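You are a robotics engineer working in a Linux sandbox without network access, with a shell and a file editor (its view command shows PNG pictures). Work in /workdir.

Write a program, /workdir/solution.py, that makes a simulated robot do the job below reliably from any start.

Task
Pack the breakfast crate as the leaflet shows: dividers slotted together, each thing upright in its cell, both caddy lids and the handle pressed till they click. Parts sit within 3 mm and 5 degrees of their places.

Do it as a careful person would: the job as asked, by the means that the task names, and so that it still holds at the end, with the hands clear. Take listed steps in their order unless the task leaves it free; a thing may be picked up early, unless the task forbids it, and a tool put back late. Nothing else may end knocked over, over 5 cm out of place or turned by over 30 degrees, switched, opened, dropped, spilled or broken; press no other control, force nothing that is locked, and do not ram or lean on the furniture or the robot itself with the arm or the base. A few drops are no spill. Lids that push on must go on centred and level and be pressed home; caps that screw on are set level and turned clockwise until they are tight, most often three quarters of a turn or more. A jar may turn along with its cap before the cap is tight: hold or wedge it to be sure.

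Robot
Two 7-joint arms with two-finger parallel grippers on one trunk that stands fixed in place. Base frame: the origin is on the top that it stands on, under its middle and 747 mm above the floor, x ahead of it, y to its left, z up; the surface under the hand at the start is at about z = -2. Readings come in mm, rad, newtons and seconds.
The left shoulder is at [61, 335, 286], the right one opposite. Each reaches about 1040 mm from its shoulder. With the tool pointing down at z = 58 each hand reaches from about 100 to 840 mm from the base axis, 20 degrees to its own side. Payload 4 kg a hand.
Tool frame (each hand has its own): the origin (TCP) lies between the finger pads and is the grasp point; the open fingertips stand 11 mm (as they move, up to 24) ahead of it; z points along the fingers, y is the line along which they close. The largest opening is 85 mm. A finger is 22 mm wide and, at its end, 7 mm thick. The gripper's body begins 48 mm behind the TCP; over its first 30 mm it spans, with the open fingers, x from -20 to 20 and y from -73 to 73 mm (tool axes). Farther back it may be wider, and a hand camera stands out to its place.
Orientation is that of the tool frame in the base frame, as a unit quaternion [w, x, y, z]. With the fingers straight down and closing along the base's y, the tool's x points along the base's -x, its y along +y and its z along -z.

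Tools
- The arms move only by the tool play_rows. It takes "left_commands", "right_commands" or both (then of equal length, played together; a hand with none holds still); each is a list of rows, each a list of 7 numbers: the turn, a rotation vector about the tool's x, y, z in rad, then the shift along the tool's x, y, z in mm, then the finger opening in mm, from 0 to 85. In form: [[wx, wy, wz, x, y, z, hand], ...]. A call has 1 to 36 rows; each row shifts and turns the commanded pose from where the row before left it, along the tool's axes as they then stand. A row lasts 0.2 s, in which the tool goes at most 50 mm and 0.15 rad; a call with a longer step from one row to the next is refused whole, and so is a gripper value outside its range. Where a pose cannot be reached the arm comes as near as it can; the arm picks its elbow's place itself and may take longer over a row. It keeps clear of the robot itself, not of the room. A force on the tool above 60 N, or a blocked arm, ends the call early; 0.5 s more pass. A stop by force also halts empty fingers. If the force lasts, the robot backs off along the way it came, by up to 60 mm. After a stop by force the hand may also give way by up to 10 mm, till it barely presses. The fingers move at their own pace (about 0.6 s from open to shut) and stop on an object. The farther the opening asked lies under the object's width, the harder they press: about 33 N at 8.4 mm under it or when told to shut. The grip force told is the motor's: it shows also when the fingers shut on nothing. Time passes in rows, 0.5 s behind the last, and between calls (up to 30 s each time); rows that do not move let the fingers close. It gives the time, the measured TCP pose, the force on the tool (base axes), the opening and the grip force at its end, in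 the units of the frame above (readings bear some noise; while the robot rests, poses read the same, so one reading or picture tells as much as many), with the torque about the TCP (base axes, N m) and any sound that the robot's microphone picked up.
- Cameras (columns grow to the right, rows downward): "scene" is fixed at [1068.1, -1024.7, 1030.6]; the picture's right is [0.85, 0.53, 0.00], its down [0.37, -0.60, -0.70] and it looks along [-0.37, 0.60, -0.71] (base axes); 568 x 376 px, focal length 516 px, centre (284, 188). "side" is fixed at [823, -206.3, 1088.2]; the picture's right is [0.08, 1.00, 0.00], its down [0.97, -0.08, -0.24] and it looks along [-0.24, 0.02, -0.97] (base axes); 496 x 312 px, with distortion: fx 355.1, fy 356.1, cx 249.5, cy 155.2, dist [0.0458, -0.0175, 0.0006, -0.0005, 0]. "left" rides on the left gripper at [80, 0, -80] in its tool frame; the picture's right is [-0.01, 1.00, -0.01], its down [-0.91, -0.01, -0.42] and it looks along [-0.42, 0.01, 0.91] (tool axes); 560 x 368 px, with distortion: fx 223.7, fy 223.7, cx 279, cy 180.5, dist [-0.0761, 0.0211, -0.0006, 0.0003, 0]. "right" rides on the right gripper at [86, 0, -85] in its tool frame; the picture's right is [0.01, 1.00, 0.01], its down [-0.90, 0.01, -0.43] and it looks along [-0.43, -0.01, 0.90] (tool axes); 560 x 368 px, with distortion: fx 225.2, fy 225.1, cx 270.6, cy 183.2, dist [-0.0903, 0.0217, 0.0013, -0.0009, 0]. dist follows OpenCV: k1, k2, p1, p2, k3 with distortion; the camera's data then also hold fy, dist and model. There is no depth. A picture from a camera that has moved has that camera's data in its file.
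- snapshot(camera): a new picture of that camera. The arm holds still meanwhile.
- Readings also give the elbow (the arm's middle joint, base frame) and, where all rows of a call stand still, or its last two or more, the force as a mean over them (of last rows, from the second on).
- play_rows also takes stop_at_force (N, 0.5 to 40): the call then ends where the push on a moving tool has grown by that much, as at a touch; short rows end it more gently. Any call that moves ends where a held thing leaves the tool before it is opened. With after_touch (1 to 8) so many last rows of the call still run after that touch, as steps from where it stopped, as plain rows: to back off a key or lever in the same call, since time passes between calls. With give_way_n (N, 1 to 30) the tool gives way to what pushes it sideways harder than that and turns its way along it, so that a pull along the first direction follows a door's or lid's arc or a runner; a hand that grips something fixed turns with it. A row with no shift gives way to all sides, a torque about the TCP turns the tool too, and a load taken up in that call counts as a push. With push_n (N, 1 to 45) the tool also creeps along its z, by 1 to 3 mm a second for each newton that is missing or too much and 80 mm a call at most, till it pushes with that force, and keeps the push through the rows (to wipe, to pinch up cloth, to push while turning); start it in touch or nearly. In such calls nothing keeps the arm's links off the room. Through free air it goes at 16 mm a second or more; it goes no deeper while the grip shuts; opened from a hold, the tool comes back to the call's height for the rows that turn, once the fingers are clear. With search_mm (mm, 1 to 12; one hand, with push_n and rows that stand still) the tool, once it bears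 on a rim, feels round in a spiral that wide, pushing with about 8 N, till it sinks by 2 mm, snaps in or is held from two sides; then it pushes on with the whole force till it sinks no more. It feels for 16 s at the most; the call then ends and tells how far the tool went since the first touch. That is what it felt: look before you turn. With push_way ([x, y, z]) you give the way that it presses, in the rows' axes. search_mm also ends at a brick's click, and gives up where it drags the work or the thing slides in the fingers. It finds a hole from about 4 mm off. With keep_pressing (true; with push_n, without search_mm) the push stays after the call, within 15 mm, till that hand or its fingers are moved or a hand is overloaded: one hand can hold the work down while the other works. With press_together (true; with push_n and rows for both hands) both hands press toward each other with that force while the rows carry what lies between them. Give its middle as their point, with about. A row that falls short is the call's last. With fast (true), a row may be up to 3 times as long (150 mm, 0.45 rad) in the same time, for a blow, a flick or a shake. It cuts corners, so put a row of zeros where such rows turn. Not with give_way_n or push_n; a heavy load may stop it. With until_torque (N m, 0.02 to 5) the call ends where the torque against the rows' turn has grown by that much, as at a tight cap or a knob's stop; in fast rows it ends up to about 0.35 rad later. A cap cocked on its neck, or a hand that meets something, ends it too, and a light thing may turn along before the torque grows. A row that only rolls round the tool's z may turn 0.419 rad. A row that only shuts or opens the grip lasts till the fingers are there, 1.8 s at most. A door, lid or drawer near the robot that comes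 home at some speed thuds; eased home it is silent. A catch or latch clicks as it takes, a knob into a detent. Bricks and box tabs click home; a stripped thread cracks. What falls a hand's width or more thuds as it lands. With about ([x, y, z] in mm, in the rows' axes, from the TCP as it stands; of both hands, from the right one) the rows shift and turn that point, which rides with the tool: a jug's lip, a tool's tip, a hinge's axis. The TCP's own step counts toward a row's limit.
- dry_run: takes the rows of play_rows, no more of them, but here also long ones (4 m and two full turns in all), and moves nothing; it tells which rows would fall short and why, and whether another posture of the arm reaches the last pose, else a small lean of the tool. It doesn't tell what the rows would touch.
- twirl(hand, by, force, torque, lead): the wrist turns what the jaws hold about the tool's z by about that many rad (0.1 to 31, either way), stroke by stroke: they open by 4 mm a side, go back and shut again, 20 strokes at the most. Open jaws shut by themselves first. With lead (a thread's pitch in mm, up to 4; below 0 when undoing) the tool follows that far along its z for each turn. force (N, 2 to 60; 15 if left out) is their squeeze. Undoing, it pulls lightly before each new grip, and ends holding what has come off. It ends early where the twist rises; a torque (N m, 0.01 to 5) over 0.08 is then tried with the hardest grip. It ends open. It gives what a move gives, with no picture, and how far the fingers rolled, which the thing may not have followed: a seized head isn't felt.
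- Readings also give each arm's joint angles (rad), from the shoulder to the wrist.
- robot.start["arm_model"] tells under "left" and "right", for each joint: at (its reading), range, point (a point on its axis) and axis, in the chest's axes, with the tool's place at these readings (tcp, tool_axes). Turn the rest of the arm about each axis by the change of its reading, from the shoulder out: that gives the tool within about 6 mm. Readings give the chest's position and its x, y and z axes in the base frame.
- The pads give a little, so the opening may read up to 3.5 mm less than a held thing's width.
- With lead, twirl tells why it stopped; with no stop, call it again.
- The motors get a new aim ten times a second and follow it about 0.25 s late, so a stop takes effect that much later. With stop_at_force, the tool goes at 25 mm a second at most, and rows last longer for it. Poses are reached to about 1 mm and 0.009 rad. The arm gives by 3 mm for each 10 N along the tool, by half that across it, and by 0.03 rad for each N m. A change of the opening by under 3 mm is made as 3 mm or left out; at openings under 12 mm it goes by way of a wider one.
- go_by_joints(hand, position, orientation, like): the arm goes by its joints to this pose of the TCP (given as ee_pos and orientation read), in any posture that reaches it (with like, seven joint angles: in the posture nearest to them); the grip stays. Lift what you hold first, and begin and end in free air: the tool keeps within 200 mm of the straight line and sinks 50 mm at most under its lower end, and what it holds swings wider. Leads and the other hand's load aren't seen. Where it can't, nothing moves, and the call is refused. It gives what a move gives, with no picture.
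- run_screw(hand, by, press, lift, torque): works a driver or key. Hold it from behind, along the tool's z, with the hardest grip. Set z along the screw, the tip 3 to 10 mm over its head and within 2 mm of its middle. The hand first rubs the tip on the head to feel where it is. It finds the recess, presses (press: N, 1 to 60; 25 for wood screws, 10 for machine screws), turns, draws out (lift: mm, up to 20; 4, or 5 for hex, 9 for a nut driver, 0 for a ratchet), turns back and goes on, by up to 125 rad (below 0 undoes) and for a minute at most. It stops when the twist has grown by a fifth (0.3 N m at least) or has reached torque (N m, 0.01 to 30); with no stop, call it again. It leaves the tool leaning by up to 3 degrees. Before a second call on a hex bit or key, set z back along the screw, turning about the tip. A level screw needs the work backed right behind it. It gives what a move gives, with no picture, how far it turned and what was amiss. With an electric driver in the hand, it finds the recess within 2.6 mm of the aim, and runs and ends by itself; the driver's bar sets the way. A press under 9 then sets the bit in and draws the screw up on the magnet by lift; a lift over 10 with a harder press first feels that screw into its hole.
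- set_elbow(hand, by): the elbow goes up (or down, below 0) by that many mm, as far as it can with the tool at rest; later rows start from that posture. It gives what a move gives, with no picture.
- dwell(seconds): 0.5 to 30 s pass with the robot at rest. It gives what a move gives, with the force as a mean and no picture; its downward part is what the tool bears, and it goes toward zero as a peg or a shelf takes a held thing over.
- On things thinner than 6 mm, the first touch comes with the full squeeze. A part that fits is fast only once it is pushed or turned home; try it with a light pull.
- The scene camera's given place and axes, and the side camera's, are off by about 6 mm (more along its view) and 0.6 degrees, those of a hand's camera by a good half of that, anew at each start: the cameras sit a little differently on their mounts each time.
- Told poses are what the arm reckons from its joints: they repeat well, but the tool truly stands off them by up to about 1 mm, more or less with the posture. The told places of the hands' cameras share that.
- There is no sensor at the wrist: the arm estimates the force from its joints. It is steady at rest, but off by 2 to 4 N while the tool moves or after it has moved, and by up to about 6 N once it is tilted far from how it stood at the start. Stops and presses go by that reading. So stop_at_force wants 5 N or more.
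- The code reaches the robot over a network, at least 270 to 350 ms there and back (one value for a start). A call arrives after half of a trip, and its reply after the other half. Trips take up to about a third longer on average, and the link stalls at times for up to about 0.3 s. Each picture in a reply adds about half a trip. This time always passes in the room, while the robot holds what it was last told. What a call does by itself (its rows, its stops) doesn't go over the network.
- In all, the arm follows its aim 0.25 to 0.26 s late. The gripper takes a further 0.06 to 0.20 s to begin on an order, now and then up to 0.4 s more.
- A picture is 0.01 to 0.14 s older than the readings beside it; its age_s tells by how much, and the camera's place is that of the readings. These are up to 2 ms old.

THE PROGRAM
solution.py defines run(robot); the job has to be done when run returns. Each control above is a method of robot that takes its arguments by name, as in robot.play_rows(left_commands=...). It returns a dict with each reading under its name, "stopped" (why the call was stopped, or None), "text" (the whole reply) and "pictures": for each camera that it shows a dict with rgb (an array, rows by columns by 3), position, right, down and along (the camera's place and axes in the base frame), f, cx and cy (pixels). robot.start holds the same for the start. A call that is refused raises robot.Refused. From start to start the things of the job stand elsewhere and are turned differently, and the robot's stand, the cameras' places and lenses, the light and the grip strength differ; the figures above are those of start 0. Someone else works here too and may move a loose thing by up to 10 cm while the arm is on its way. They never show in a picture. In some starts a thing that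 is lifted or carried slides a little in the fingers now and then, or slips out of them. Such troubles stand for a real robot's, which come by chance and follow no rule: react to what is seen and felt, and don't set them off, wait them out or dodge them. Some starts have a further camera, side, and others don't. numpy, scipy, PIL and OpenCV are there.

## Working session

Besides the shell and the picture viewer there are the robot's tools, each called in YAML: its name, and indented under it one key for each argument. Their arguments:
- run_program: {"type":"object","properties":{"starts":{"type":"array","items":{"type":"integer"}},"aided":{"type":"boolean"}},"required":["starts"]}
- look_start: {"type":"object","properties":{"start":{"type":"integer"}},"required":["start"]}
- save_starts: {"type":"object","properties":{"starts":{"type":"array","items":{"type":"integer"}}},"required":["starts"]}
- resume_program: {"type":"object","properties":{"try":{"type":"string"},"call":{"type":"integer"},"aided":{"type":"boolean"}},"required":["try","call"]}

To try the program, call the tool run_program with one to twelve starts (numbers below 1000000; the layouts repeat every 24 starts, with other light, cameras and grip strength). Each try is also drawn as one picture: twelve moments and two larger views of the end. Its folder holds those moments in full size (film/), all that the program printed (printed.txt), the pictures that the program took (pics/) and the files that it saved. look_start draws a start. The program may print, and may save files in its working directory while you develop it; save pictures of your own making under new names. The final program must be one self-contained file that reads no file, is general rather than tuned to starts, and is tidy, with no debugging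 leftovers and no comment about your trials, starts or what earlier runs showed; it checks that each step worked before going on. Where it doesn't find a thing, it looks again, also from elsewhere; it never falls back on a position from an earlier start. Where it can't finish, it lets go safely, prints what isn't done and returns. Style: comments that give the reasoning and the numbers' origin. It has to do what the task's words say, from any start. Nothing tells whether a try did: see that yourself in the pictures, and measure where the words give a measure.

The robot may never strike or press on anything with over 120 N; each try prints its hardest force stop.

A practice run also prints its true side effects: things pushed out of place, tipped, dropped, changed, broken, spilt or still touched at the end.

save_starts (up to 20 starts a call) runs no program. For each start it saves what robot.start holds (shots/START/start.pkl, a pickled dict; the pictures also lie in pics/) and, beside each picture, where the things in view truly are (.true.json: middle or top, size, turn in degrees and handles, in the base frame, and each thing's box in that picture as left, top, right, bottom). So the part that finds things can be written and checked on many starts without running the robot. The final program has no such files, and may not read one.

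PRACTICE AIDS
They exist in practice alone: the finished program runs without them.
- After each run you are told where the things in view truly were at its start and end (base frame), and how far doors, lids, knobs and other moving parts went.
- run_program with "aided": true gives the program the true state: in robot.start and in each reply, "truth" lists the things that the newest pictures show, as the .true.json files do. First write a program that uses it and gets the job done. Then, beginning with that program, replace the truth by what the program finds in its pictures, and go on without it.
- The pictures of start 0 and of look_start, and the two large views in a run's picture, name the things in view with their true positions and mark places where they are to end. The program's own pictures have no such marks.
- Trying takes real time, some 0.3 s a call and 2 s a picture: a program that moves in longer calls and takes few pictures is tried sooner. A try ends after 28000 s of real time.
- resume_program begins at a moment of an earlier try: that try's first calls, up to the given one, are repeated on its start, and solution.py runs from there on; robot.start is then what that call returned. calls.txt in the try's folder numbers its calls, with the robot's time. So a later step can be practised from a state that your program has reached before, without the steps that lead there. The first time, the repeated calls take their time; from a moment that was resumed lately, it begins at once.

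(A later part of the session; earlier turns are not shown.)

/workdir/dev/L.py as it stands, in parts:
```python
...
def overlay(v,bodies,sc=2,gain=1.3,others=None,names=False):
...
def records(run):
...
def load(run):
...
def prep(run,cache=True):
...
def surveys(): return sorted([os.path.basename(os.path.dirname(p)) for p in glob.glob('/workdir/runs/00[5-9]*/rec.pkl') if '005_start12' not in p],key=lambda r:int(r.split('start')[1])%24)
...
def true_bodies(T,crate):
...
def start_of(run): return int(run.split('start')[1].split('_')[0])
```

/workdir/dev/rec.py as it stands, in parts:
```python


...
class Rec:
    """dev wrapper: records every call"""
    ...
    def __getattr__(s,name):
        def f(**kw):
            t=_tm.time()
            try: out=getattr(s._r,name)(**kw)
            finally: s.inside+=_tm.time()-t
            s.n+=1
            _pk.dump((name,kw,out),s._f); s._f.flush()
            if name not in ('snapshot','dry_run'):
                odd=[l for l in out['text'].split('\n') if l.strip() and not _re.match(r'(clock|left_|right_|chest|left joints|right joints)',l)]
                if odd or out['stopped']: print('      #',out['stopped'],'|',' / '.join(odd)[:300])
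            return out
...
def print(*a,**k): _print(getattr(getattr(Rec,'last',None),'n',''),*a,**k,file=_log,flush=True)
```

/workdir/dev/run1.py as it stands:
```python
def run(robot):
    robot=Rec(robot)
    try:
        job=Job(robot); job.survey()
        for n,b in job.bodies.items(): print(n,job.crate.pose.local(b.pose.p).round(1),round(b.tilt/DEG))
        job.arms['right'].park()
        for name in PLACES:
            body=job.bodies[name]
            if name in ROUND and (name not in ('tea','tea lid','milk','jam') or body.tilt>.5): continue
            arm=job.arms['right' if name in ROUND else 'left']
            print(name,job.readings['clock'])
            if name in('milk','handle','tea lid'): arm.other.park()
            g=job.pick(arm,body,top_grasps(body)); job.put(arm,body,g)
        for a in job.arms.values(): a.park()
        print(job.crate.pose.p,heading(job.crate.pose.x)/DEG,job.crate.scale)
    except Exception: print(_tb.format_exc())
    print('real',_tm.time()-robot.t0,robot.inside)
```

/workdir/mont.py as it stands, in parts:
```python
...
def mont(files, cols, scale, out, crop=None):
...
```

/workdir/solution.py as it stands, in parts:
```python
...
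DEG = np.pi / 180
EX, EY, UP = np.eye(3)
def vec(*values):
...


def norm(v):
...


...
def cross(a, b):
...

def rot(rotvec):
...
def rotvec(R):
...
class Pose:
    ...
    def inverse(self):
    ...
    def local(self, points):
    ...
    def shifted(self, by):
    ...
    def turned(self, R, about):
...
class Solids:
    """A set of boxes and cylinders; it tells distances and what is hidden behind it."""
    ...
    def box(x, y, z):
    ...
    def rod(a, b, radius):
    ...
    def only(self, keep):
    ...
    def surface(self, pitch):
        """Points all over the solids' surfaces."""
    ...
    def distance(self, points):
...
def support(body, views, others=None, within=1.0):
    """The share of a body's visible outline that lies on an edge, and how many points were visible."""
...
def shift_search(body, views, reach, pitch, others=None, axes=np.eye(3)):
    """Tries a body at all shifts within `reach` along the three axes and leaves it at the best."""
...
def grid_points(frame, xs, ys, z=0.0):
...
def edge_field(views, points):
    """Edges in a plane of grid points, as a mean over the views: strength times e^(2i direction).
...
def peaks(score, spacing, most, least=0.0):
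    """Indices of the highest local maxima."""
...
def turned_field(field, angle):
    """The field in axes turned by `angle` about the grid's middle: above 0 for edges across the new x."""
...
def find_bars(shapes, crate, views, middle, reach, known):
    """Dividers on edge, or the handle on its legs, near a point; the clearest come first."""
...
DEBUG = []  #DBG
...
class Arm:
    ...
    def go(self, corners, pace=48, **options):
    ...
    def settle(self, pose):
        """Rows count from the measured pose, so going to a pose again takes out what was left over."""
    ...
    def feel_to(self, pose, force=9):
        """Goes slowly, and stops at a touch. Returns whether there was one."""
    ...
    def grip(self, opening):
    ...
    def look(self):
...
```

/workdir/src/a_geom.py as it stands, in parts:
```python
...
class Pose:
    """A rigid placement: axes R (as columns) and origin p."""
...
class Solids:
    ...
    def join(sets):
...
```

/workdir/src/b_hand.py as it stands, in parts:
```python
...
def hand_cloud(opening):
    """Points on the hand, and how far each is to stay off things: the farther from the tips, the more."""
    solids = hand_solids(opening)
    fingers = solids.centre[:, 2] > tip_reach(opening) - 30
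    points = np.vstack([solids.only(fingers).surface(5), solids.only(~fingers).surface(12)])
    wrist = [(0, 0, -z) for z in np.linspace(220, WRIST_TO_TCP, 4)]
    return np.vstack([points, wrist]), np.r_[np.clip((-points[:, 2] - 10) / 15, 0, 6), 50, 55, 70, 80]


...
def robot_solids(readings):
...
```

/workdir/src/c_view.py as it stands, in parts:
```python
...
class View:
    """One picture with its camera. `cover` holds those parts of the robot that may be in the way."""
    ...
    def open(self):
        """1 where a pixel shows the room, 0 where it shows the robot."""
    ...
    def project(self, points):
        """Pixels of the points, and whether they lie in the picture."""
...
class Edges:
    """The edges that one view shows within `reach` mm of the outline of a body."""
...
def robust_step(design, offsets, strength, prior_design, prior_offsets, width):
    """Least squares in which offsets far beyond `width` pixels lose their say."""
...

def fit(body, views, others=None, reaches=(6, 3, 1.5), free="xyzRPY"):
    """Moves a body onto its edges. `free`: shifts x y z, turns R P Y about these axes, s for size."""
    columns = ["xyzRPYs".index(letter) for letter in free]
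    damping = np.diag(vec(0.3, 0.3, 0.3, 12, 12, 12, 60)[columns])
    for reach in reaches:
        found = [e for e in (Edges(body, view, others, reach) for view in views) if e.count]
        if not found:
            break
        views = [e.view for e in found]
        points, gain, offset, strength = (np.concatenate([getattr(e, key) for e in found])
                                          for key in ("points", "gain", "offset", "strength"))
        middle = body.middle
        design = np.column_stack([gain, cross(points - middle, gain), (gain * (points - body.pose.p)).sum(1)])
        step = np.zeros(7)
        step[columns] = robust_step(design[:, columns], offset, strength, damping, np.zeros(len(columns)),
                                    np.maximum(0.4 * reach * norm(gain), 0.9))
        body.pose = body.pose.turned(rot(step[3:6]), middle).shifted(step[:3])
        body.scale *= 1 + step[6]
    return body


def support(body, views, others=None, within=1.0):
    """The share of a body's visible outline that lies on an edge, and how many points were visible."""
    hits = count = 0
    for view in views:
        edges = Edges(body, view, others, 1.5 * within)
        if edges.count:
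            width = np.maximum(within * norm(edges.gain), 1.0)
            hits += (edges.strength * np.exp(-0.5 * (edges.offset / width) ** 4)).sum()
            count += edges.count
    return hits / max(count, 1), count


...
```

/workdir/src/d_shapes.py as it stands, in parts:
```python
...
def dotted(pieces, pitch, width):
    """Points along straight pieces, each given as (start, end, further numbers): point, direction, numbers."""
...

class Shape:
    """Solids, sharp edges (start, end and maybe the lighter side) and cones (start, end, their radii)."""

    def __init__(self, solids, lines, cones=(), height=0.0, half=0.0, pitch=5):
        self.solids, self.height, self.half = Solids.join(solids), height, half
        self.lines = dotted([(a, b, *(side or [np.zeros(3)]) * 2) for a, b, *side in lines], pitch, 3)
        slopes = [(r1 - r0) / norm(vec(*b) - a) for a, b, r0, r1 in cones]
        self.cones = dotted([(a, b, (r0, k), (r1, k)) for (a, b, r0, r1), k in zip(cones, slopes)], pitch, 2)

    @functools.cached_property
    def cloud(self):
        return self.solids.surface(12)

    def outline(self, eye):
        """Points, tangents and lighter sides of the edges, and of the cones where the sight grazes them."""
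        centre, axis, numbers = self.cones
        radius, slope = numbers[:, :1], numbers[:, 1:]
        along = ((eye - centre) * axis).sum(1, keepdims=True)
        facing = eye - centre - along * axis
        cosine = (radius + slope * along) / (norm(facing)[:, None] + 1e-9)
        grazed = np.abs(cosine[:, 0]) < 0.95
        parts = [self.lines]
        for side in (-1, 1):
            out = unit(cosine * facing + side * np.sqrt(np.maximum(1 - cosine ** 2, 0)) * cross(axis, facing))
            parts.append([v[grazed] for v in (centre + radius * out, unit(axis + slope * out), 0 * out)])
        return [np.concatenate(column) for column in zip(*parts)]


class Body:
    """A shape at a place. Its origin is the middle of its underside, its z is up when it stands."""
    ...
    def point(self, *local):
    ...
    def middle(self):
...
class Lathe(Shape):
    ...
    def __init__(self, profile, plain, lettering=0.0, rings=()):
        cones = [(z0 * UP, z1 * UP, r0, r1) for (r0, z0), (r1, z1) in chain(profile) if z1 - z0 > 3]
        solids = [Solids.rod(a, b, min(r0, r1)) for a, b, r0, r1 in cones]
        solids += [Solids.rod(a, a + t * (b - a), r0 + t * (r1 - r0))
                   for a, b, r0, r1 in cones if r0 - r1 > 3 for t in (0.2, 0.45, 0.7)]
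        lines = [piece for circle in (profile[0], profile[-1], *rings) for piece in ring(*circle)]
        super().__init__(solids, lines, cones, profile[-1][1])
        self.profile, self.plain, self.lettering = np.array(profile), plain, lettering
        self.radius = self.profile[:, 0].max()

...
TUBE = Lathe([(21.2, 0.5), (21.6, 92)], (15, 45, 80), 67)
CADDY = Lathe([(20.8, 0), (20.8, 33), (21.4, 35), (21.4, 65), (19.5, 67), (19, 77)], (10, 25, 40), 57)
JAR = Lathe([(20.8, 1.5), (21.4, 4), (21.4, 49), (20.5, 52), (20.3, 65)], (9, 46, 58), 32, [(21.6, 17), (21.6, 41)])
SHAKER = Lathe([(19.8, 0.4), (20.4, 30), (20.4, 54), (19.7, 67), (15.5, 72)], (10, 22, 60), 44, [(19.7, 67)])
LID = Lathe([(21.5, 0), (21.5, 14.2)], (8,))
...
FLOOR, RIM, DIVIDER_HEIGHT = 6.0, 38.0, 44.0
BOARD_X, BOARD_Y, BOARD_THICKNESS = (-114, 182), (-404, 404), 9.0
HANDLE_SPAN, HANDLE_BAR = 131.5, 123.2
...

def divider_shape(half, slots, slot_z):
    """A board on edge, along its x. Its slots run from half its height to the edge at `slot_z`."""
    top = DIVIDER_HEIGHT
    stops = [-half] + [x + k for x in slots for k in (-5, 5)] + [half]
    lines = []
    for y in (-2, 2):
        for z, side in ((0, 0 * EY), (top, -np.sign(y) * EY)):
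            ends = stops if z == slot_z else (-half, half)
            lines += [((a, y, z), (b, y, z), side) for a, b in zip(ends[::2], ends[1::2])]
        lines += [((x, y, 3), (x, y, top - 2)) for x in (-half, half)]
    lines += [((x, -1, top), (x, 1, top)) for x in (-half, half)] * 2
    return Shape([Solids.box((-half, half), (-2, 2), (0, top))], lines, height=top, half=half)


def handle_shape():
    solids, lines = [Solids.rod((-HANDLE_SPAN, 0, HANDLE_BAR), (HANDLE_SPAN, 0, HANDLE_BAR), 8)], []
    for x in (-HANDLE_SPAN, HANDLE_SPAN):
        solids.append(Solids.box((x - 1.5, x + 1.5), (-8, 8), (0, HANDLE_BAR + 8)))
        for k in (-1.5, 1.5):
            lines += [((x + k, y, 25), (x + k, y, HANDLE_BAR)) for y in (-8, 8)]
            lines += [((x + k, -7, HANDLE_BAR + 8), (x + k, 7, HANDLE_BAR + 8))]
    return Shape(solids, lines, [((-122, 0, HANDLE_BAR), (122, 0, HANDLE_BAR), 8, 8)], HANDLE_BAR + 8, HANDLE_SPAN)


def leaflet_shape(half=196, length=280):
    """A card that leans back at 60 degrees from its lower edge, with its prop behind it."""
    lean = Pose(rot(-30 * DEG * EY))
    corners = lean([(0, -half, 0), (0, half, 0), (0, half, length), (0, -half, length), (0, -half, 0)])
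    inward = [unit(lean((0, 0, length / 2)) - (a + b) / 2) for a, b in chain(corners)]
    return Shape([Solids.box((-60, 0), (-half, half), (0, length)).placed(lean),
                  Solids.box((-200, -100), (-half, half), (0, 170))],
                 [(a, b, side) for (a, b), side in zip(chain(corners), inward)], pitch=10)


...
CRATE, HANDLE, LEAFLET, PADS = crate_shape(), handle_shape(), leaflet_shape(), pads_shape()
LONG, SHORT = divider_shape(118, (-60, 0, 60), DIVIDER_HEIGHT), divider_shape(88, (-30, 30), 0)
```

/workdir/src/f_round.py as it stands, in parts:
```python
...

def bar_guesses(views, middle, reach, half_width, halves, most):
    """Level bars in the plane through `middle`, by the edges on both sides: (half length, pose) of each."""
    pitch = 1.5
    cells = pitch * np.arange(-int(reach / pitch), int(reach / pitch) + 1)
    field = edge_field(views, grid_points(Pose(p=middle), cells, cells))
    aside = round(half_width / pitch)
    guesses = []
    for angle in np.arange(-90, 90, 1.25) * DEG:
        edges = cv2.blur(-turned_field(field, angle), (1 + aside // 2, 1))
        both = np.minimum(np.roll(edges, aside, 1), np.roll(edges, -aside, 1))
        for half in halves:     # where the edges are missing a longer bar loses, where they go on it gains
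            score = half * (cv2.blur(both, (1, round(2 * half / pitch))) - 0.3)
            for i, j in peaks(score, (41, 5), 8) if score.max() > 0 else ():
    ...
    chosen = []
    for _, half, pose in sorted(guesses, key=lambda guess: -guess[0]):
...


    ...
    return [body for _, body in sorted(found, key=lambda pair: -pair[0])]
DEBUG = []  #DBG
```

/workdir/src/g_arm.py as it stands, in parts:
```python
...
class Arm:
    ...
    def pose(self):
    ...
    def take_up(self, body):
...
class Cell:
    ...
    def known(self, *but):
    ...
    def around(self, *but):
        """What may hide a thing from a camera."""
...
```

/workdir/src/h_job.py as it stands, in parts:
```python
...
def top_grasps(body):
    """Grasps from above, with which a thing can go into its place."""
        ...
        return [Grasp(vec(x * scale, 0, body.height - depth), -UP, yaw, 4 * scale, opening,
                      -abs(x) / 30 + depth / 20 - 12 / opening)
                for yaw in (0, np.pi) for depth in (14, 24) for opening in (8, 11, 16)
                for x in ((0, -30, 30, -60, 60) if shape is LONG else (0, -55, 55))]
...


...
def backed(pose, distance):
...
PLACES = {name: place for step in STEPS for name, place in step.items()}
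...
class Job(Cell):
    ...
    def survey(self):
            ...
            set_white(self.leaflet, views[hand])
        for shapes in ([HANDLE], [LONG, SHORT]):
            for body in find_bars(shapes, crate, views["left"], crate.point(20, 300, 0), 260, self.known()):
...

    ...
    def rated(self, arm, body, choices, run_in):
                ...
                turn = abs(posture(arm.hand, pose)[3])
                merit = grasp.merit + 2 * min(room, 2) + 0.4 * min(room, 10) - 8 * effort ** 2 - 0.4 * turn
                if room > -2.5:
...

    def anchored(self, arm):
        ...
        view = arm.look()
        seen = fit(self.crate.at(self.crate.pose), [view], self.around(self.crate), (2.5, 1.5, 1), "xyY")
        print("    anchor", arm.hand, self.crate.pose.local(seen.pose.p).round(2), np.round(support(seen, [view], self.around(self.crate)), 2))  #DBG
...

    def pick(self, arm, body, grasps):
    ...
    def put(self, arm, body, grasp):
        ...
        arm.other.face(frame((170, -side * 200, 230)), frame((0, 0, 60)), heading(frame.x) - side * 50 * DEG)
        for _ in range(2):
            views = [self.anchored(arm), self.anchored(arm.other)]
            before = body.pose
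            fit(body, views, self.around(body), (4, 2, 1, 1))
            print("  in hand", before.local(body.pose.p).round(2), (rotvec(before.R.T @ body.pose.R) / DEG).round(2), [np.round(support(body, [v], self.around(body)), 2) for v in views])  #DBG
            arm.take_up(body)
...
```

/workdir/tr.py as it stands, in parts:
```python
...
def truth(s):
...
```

View /workdir/v/a.png

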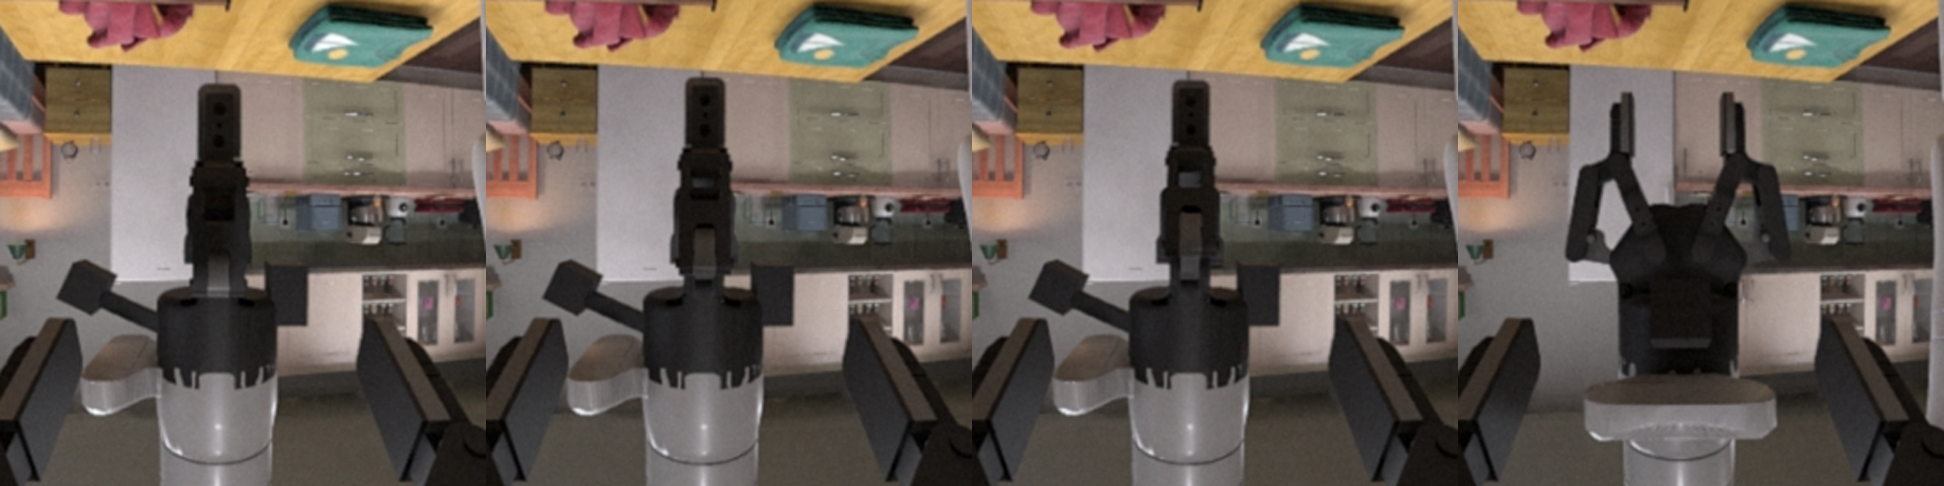

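```bash
cd /workdir && sed -n 78,88p runs/007_start2/calls.txt | cut -c1-150; cat >> dev/rec.py <<'EOF'
def _state(job):
    SHN={id(globals()[k]):k for k in 'BOTTLE TUBE CADDY JAR SHAKER LID CRATE HANDLE LEAFLET LONG SHORT'.split()}
    B=lambda b: b and (b.name,SHN[id(b.shape)],b.pose.R,b.pose.p,b.scale)
    return dict(crate=B(job.crate),leaflet=B(job.leaflet),bodies={n:B(b) for n,b in job.bodies.items()},done=set(getattr(job,'done',())),
        mounts={h:(m.error.R,m.error.p,m.white) for h,m in job.mounts.items()},arms={h:(a.opening,a.load and a.load.name) for h,a in job.arms.items()})
_sf=open('state.pkl','wb')
def _wrap(name):
    old=getattr(Cell,name)
    def new(self,*a,**k):
        _pk.dump((Rec.last.n,_state(self)),_sf); _sf.flush()
        return old(self,*a,**k)
    setattr(Cell,name,new)
_wrap('call'); _wrap('snapshot')
EOF
cat > dev/restore.py <<'EOF'
def states(run):
    import pickle,glob
    f=open(glob.glob(f'/workdir/runs/{run}/state.pkl')[-1],'rb'); out={}
    while True:
        try: n,s=pickle.load(f); out[n]=s
        except Exception: return out
def restore(job,s):
    B=lambda t: t and Body(t[0],globals()[t[1]],Pose(t[2],t[3]),t[4])
    job.crate,job.leaflet=B(s['crate']),B(s['leaflet']); job.bodies={n:B(t) for n,t in s['bodies'].items()}; job.done=set(s['done'])
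    for h,(R,p,w) in s['mounts'].items():
        if h in job.mounts: job.mounts[h].error=Pose(R,p); job.mounts[h].white=w
    for h,(o,l) in s['arms'].items():
        job.arms[h].opening=o; job.arms[h].load=None
        if l: job.arms[h].take_up(job.bodies[l])
EOF
python - <<'EOF'
p='/workdir/dev/rec.py'; s=open(p).read()
s=s.replace("""if odd or out['stopped']: print('      #',out['stopped'],'|',' / '.join(odd)[:300])""","""t=' / '.join(odd).replace('the force on the tool changed by as much as was asked','touch').replace("; the commanded pose now lies on the row's line, as far along as the tool got",'')
                if t: print('      #',t[:300])""")
open(p,'w').write(s)
EOF
cat >> dev/L.py <<'EOF'
exec(open('/workdir/dev/restore.py').read())
class Past:
    """offline access to a recorded run"""
    def __init__(s,run):
        s.R=records(run); s.S=states(run); s.start=s.R[0][2]; s.job=Job(s)
    def at(s,n):
        s.job.readings=[o for _,_,o in s.R[:n+1] if 'clock' in o and 'left_ee_pos' in o][-1]
        restore(s.job,s.S[min([k for k in s.S if k>=n] or [max(s.S)])]); return s.job
    def view(s,n):
        rd=[o for _,_,o in s.R[:n+1] if 'clock' in o and 'left_ee_pos' in o][-1]; c=s.R[n][1]['camera']
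        v=View(s.R[n][2]['pictures'][c],s.job.mounts[c],robot_solids(rd)); v.name=c; v.call=n; return v
    def shots(s,a=0,b=10**6): return [i for i,r in enumerate(s.R) if r[0]=='snapshot' and a<=i<=b]
EOF
cat > dev/see.py <<'EOF'
# usage: see.py run names scale cols n1 n2 ... (names: comma list, 'all' or '-'; 'z' suffix on scale crops round the first name)
from L import *
P=Past(sys.argv[1]); ims=[]; zoom=sys.argv[3].endswith('z'); sc=float(sys.argv[3].rstrip('z'))
N=[n for a in sys.argv[5:] for n in (P.shots(*map(int,a.split('-'))) if '-' in a else [int(a)])]
for n in N:
    m=n
    while m+1<len(P.R) and P.R[m+1][0]=='snapshot': m+=1
    j=P.at(m); v=P.view(n)
    B=[] if sys.argv[2]=='-' else j.known() if sys.argv[2]=='all' else [j.crate if k=='crate' else j.bodies[k] for k in sys.argv[2].split(',') if k in j.bodies or k=='crate']
    im=overlay(v,B,sc,1.3,lambda b:j.around(b))
    if zoom and B:
        c=np.clip(v.project(B[0].middle)[0]*sc,(300,220),v.size*sc-(300,220)).astype(int); im=im[c[1]-220:c[1]+220,c[0]-300:c[0]+300].copy()
    cv2.putText(im,f'{n} {v.name}',(5,20),0,.6,(0,255,255),2); ims.append(im)
mont(ims,int(sys.argv[4]),1,'/workdir/v/a.png')
EOF
python mont.py v/a.png 2 1.6 runs/007_start2/pics/{102,103,114,115}*.png
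```

```text
78 132.3 s dry_run
79 136.2 s play_rows
80 136.6 s snapshot
81 137.2 s snapshot
82 138.6 s play_rows
83 139.6 s play_rows
84 140.0 s snapshot
85 140.7 s snapshot
86 142.0 s play_rows
87 143.1 s play_rows
88 146.7 s play_rows
```

View /workdir/v/a.png

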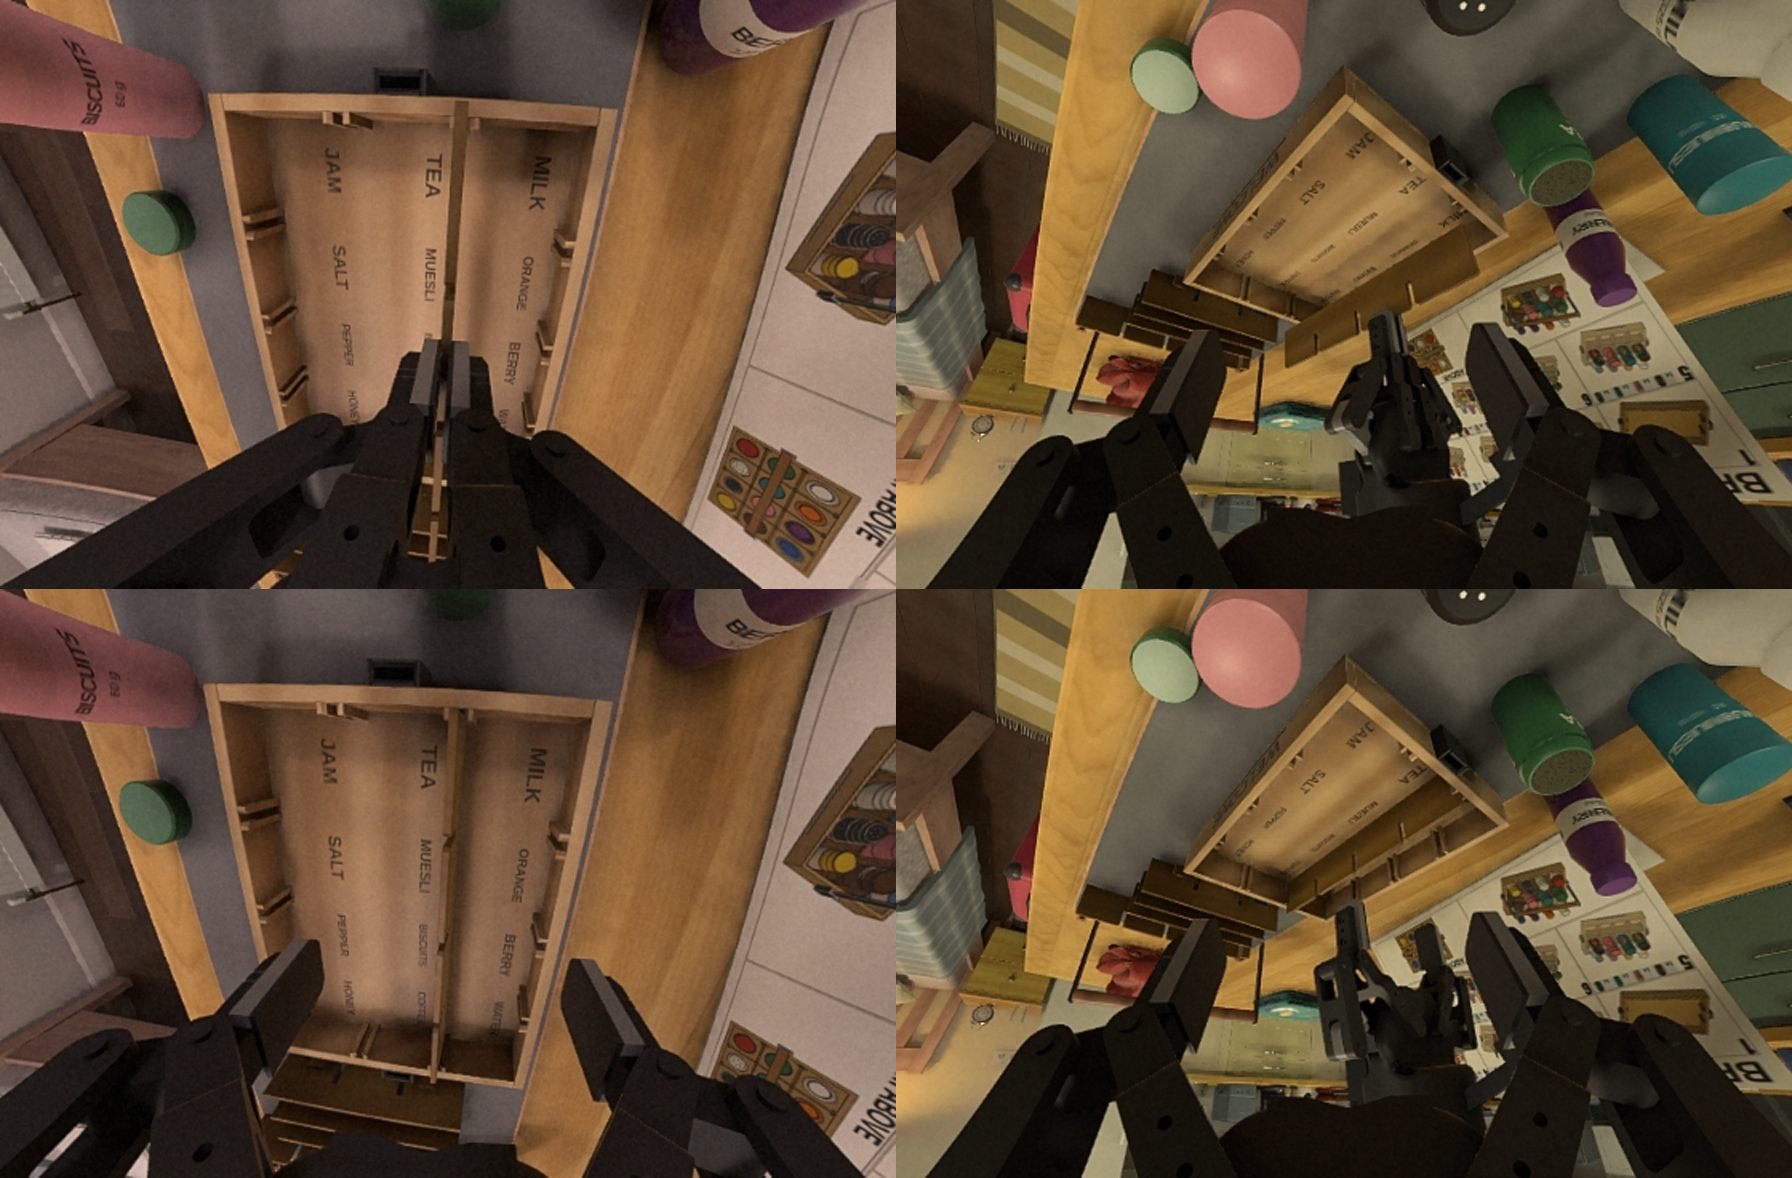

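```bash
cd /workdir && python - <<'EOF'
p='/workdir/src/d_shapes.py'; s=open(p).read()
a=s.index('class Shape:'); b=s.index('    @functools.cached_property')
s=s[:a]+'''class Shape:
    """Solids and what outlines them: `lines` that always show (start, end and maybe the lighter side),
    `corners` that count only against the background (start, end, the two faces' normals), and `cones`
    (start, end, their radii)."""

    def __init__(self, solids, lines=(), corners=(), cones=(), height=0.0, half=0.0, pitch=5):
        self.solids, self.height, self.half = Solids.join(solids), height, half
        self.lines = dotted([(a, b, *(side or [np.zeros(3)]) * 2) for a, b, *side in lines], pitch, 3)
        self.corners = dotted([(a, b, np.r_[m, n], np.r_[m, n]) for a, b, m, n in corners], pitch, 6)
        slopes = [(r1 - r0) / norm(vec(*b) - a) for a, b, r0, r1 in cones]
        self.cones = dotted([(a, b, (r0, k), (r1, k)) for (a, b, r0, r1), k in zip(cones, slopes)], pitch, 2)

'''+s[b:]
s=s.replace('''        parts = [self.lines]
''','''        points, tangents, normals = self.corners
        contour = ((eye - points) * normals[:, :3]).sum(1) * ((eye - points) * normals[:, 3:]).sum(1) < 0
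        parts = [self.lines, [v[contour] for v in (points, tangents, 0 * points)]]
''').replace("super().__init__(solids, lines, cones, profile[-1][1])","super().__init__(solids, lines, cones=cones, height=profile[-1][1])")
a=s.index('def divider_shape'); b=s.index('def leaflet_shape')
s=s[:a]+'''def divider_shape(half, slots, slot_z):
    """A board on edge, along its x. Its slots open at the height `slot_z`."""
    top = DIVIDER_HEIGHT
    stops = [-half + 3] + [x + k for x in slots for k in (-5, 5)] + [half - 3]
    corners = []
    for s in (-1, 1):
        for z, out in ((0, -UP), (top, UP)):
            ends = stops if z == slot_z else (stops[0], stops[-1])
            corners += [((a, 2 * s, z), (b, 2 * s, z), s * EY, out) for a, b in zip(ends[::2], ends[1::2])]
        corners += [((k * half, 2 * s, 3), (k * half, 2 * s, top - 2), s * EY, k * EX) for k in (-1, 1)]
        corners += [((s * half, -1, top), (s * half, 1, top), s * EX, UP)] * 3
    return Shape([Solids.box((-half, half), (-2, 2), (0, top))], corners=corners, height=top, half=half)


def handle_shape():
    """A round bar along x on two flat legs."""
    top = HANDLE_BAR + 8
    solids, corners = [Solids.rod((-HANDLE_SPAN, 0, HANDLE_BAR), (HANDLE_SPAN, 0, HANDLE_BAR), 8)], []
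    for x in (-HANDLE_SPAN, HANDLE_SPAN):
        solids.append(Solids.box((x - 1.5, x + 1.5), (-8, 8), (0, top)))
        for k in (-1, 1):
            face = x + 1.5 * k
            corners += [((face, 8 * s, 6), (face, 8 * s, top), k * EX, s * EY) for s in (-1, 1)]
            corners += [((face, -7, z), (face, 7, z), k * EX, out) for z, out in ((0, -UP), (top, UP))]
    return Shape(solids, corners=corners, cones=[((-122, 0, HANDLE_BAR), (122, 0, HANDLE_BAR), 8, 8)],
                 height=top, half=HANDLE_SPAN)


'''+s[b:]
open(p,'w').write(s)

p='/workdir/src/c_view.py'; s=open(p).read()
a=s.index('def fit('); b=s.index('def support')
s=s[:a]+'''def fit(body, views, others=None, reaches=(6, 3, 1.5), free="xyzRPY", frame=None):
    """Moves a body onto its edges. `free`: shifts x y z, turns R P Y about these axes, s for size.

    The axes are those of `frame`, or the base's at the body's middle.
    """
    columns = ["xyzRPYs".index(letter) for letter in free]
    damping = np.diag(vec(0.3, 0.3, 0.3, 12, 12, 12, 60)[columns])
    for reach in reaches:
        found = [e for e in (Edges(body, view, others, reach) for view in views) if e.count]
        if not found:
            break
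        views = [e.view for e in found]
        points, gain, offset, strength = (np.concatenate([getattr(e, key) for e in found])
                                          for key in ("points", "gain", "offset", "strength"))
        axes = frame or Pose(p=body.middle)
        design = np.column_stack([gain @ axes.R, cross(points - axes.p, gain) @ axes.R,
                                  (gain * (points - body.pose.p)).sum(1)])
        step = np.zeros(7)
        step[columns] = robust_step(design[:, columns], offset, strength, damping, np.zeros(len(columns)),
                                    np.maximum(0.4 * reach * norm(gain), 0.9))
        body.pose = body.pose.turned(rot(axes.R @ step[3:6]), axes.p).shifted(axes.R @ step[:3])
        body.scale *= 1 + step[6]
    return body


'''+s[b:]
open(p,'w').write(s)

p='/workdir/src/b_hand.py'; s=open(p).read()
s=s.replace("solids.only(fingers).surface(5)","solids.only(fingers).surface(3.5)")
open(p,'w').write(s)

p='/workdir/src/h_job.py'; s=open(p).read()
s=s.replace("""-abs(x) / 30 + depth / 20 - 12 / opening)
                for yaw in (0, np.pi) for depth in (14, 24) for opening in (8, 11, 16)""","""-abs(x) / 30 + depth / 6 - 16 / opening)
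                for yaw in (0, np.pi) for depth in (5.2, 24) for opening in (8, 11, 16)""")
s=s.replace("2 * min(room, 2) + 0.4 * min(room, 10)","10 * min(room, 0.8) + 0.4 * min(room, 10)")
s=s.replace('(2.5, 1.5, 1), "xyY")','(2.5, 1.5, 1), "xyzY")')
s=s.replace('''            fit(body, views, self.around(body), (4, 2, 1, 1))
            print("  in hand"''','''            body.pose = views[0].told * arm.camera.inverse() * hold
            fit(body, views, self.around(body), (4, 2, 1, 1), "xzP", backed(arm.pose, -12))
            hold = arm.camera * views[0].told.inverse() * body.pose
            free = fit(body.at(body.pose), views, self.around(body), (2, 1, 1)); print("    free", body.pose.local(free.pose.p).round(2), (rotvec(body.pose.R.T @ free.pose.R) / DEG).round(2))  #DBG
            print("  in hand"''').replace('''        for _ in range(2):
            views = [self.anchored''','''        hold = arm.hold
        for _ in range(2):
            views = [self.anchored''')
s+='''
    def set_handle_aside(self):
        arm, body = self.arms["left"], self.bodies["handle"]
        self.pick(arm, body, top_grasps(body))
        turn = np.pi * (body.pose.x @ self.crate.pose.x < 0)
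        spot = Pose(self.crate.pose.R @ rot(turn * UP), self.crate.point(30, BOARD_Y[1] + 24, -BOARD_THICKNESS))
        pose = spot * arm.hold.inverse()
        arm.go([pose.shifted(55 * UP), pose.shifted(15 * UP)], 20)
        arm.settle(pose.shifted(10 * UP))
        touched = arm.feel_to(pose.shifted(-6 * UP))
        print("  set", touched, spot.local(body.pose.p).round(2), (rotvec(spot.R.T @ body.pose.R) / DEG).round(2), arm.force)  #DBG
        arm.load = None
        arm.grip(45)
        arm.go([backed(arm.pose, 60)], 15)
        arm.look()
'''
open(p,'w').write(s)
p='/workdir/dev/run1.py'; s=open(p).read()
s=s.replace("        for name in PLACES:","        job.set_handle_aside()\n        for name in PLACES:")
open(p,'w').write(s)
EOF
cat src/*.py dev/rec.py dev/run1.py > solution.py; cd dev; cat > t17.py <<'EOF'
from L import *
for run in surveys():
    crate,H,V,M=prep(run); B=true_bodies(truth(start_of(run)),crate)
    DEBUG[:]=[0]; t=time.time()
    Hd=find_bars([HANDLE],crate,H[:8],crate.point(20,330,0),260,[crate])
    D=find_bars([LONG,SHORT],crate,H[:8],crate.point(20,280,0),260,[crate]+Hd[:1])
    print(run,[(round(a),float(b)) for a,b in DEBUG[1:]],round(time.time()-t),[round(float(min(norm(x.middle-b.middle) for x in B if x.shape is b.shape)),1) for b in D])
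EOF
python t17.py
```

```text
005_start0 [(132, 0.84), (88, 0.78), (88, 0.82), (118, 0.64), (118, 0.81), (88, 0.83), (118, 0.45), (118, 0.51), (118, 0.81)] 4 [1.2, 1.4, 1.1, 1.1, 1.4, 1.2, 242.9]
007_start2 [(128, 0.88), (86, 0.81), (86, 0.8), (86, 0.89), (115, 0.61), (115, 0.84), (86, 0.4), (86, 0.4)] 4 [1.4, 0.7, 0.9, 1.2, 2.1]
006_start7 [(132, 0.88), (132, 0.39), (88, 0.62), (88, 0.83), (118, 0.54), (118, 0.8), (88, 0.89), (118, 0.55)] 4 [0.7, 0.6, 0.3, 1.5, 305.0, 0.9]
006_start10 [(133, 0.87), (89, 0.75), (89, 0.85), (89, 0.84), (119, 0.52), (119, 0.83), (119, 0.83)] 4 [0.7, 0.5, 0.6, 0.7, 0.8, 2.6]
006_start12 [(135, 0.74), (135, 0.71), (121, 0.75), (91, 0.78), (91, 0.74), (121, 0.6), (91, 0.85), (121, 0.74)] 4 [0.9, 1.0, 1.3, 1.3, 95.2, 5.0]
006_start13 [(133, 0.82), (89, 0.8), (120, 0.65), (89, 0.83), (89, 0.84), (120, 0.84), (120, 0.26), (120, 0.75)] 4 [0.4, 0.7, 0.7, 0.5, 45.5, 1.3]
006_start15 [(135, 0.86), (91, 0.7), (121, 0.55), (121, 0.4), (91, 0.75), (91, 0.88), (91, 0.82), (121, 0.37), (121, 0.43), (121, 0.79), (121, 0.32)] 4 [0.7, 0.4, 11.3, 1.1, 0.3, 6.5]
006_start19 [(131, 0.85), (87, 0.85), (87, 0.72), (87, 0.83), (117, 0.65), (117, 0.82), (117, 0.24), (117, 0.27), (117, 0.69), (117, 0.73)] 4 [1.1, 1.1, 0.9, 45.4, 1.2, 74.8, 0.8]
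```

```bash
cd /workdir && python - <<'EOF'
p='/workdir/src/f_round.py'; s=open(p).read()
a=s.index('def bar_guesses'); b=s.index('DEBUG = []')
s=s[:a]+'''def bar_guesses(views, middle, reach, half_width, halves):
    """Level bars in the plane through `middle`, by the edges on both sides: (score, half length, pose)."""
    pitch = 1.5
    cells = pitch * np.arange(-int(reach / pitch), int(reach / pitch) + 1)
    field = edge_field(views, grid_points(Pose(p=middle), cells, cells))
    aside = round(half_width / pitch)
    for angle in np.arange(-90, 90, 1.25) * DEG:
        edges = cv2.blur(-turned_field(field, angle), (1 + aside // 3 * 2, 1))
        both = np.minimum(np.roll(edges, aside, 1), np.roll(edges, -aside, 1))
        for half in halves:     # where the edges are missing a longer bar loses, where they go on it gains
            score = half * (cv2.blur(both, (1, round(2 * half / pitch))) - 0.22)
            for i, j in peaks(score, (41, 5), 8) if score.max() > 0 else ():
                yield score[i, j], half, Pose(rot(angle * UP), middle) * Pose(p=(cells[i], cells[j], 0))


def find_bars(shapes, crate, views, middle, reach, known):
    """Dividers on edge, or the handle on its legs, near a point: one for each of `shapes` at the most."""
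    scale, kinds = crate.scale, list(dict.fromkeys(shapes))
    height, half_width = (HANDLE_BAR, 9) if HANDLE in shapes else (DIVIDER_HEIGHT, 2)
    by_half = {shape.half * scale: shape for shape in kinds}
    guesses = [guess for z in crate.pose.p[2] + height * scale - vec(0, BOARD_THICKNESS)
               for guess in bar_guesses(views, vec(*middle[:2], z), reach, half_width, by_half)]
    bars = []
    for score, half, pose in sorted(guesses, key=lambda guess: -guess[0]):
        spine = pose(np.linspace((-half, 0, -9), (half, 0, -9), 9))
        if len(bars) < len(shapes) and Solids.join(b.solids for b in known + bars).distance(spine).min() > 4:
            bars.append(Body("", by_half[half], pose.shifted(-height * scale * UP), scale))
            if DEBUG: DEBUG.append((half, round(score / half + .22, 2)))  #DBG
    found = []
    for k, bar in enumerate(bars):
        others = Solids.join(b.solids for b in known + bars if b is not bar)
        # Glare may hide part of a long bar, so each length is tried from either end of what was seen.
        tries = [Body("", shape, bar.pose * Pose(p=(x * scale, 0, 0)), scale) for shape in kinds
                 for x in {bar.shape.half - shape.half, 0, shape.half - bar.shape.half}]
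        for body in tries:
            fit(shift_search(body, views, (16, 2, 0), 1, others, body.pose.R), views, others, (3, 2, 1.5), "xyzY")
        supports = [support(body, views, others, 1.3) for body in tries]
        best = np.argmax([(share - 0.4) * count for share, count in supports])
        bars[k] = tries[best]
        if DEBUG: DEBUG.append((bars[k].shape.half, round(supports[best][0], 2)))  #DBG
        if supports[best][0] > 0.48:
            found.append(bars[k])
    return found
'''+s[b:]
open(p,'w').write(s)
p='/workdir/src/h_job.py'; s=open(p).read()
s=s.replace("for shapes in ([HANDLE], [LONG, SHORT]):","for shapes in ([HANDLE], [LONG] * 2 + [SHORT] * 3):")
open(p,'w').write(s)
EOF
cat src/*.py dev/rec.py dev/run1.py > solution.py; cd dev; sed -i 's/\[LONG,SHORT\]/[LONG,SHORT]*3/' t17.py; python t17.py
```

```text
005_start0 [(132, 0.46), (132, 0.84), (88, 0.79), (118, 0.58), (88, 0.69), (88, 0.69), (118, 0.56), (118, 0.56), (88, 0.88), (118, 0.76), (88, 0.84), (88, 0.81), (88, 0.42), (118, 0.8)] 4 [1.4, 1.1, 1.4, 1.4, 1.2]
007_start2 [(128, 0.43), (132, 0.88), (86, 0.74), (86, 0.69), (115, 0.56), (86, 0.67), (115, 0.52), (86, 0.54), (88, 0.9), (88, 0.84), (118, 0.78), (88, 0.88), (118, 0.83), (88, 0.37)] 4 [0.8, 1.2, 2.0, 1.2, 0.6]
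006_start7 [(132, 0.53), (132, 0.88), (88, 0.78), (88, 0.74), (118, 0.55), (118, 0.55), (118, 0.53), (88, 0.62), (88, 0.91), (88, 0.86), (118, 0.66), (118, 0.81), (118, 0.56), (88, 0.89)] 4 [0.6, 0.6, 0.9, 0.3, 305.8, 0.7]
006_start10 [(133, 0.5), (132, 0.7), (89, 0.78), (89, 0.71), (89, 0.7), (119, 0.57), (89, 0.63), (119, 0.53), (88, 0.87), (88, 0.87), (88, 0.85), (118, 0.7), (88, 0.84), (118, 0.83)] 5 [0.4, 0.8, 0.4, 0.9, 0.5, 0.6]
006_start12 [(135, 0.42), (132, 0.74), (121, 0.64), (91, 0.75), (121, 0.61), (91, 0.74), (91, 0.68), (91, 0.59), (118, 0.74), (88, 0.87), (118, 0.79), (88, 0.73), (88, 0.84), (88, 0.64)] 5 [1.3, 0.9, 0.7, 0.9, 0.9, 9.8]
006_start13 [(133, 0.42), (132, 0.81), (120, 0.6), (89, 0.72), (89, 0.69), (120, 0.56), (89, 0.67), (120, 0.46), (118, 0.8), (88, 0.87), (88, 0.87), (118, 0.84), (88, 0.84), (88, 0.26)] 5 [0.6, 0.6, 0.6, 0.7, 0.4]
006_start15 [(135, 0.38), (132, 0.72), (91, 0.81), (121, 0.6), (121, 0.58), (91, 0.69), (91, 0.69), (121, 0.55), (88, 0.76), (118, 0.8), (118, 0.42), (88, 0.76), (88, 0.88), (118, 0.81)] 5 [0.3, 0.3, 0.5, 0.6, 0.4]
006_start19 [(131, 0.42), (132, 0.85), (87, 0.77), (87, 0.73), (117, 0.59), (87, 0.71), (117, 0.59), (117, 0.57), (88, 0.85), (88, 0.87), (88, 0.29), (88, 0.83), (118, 0.79), (118, 0.81)] 4 [1.1, 1.2, 1.1, 0.8, 0.9]
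```

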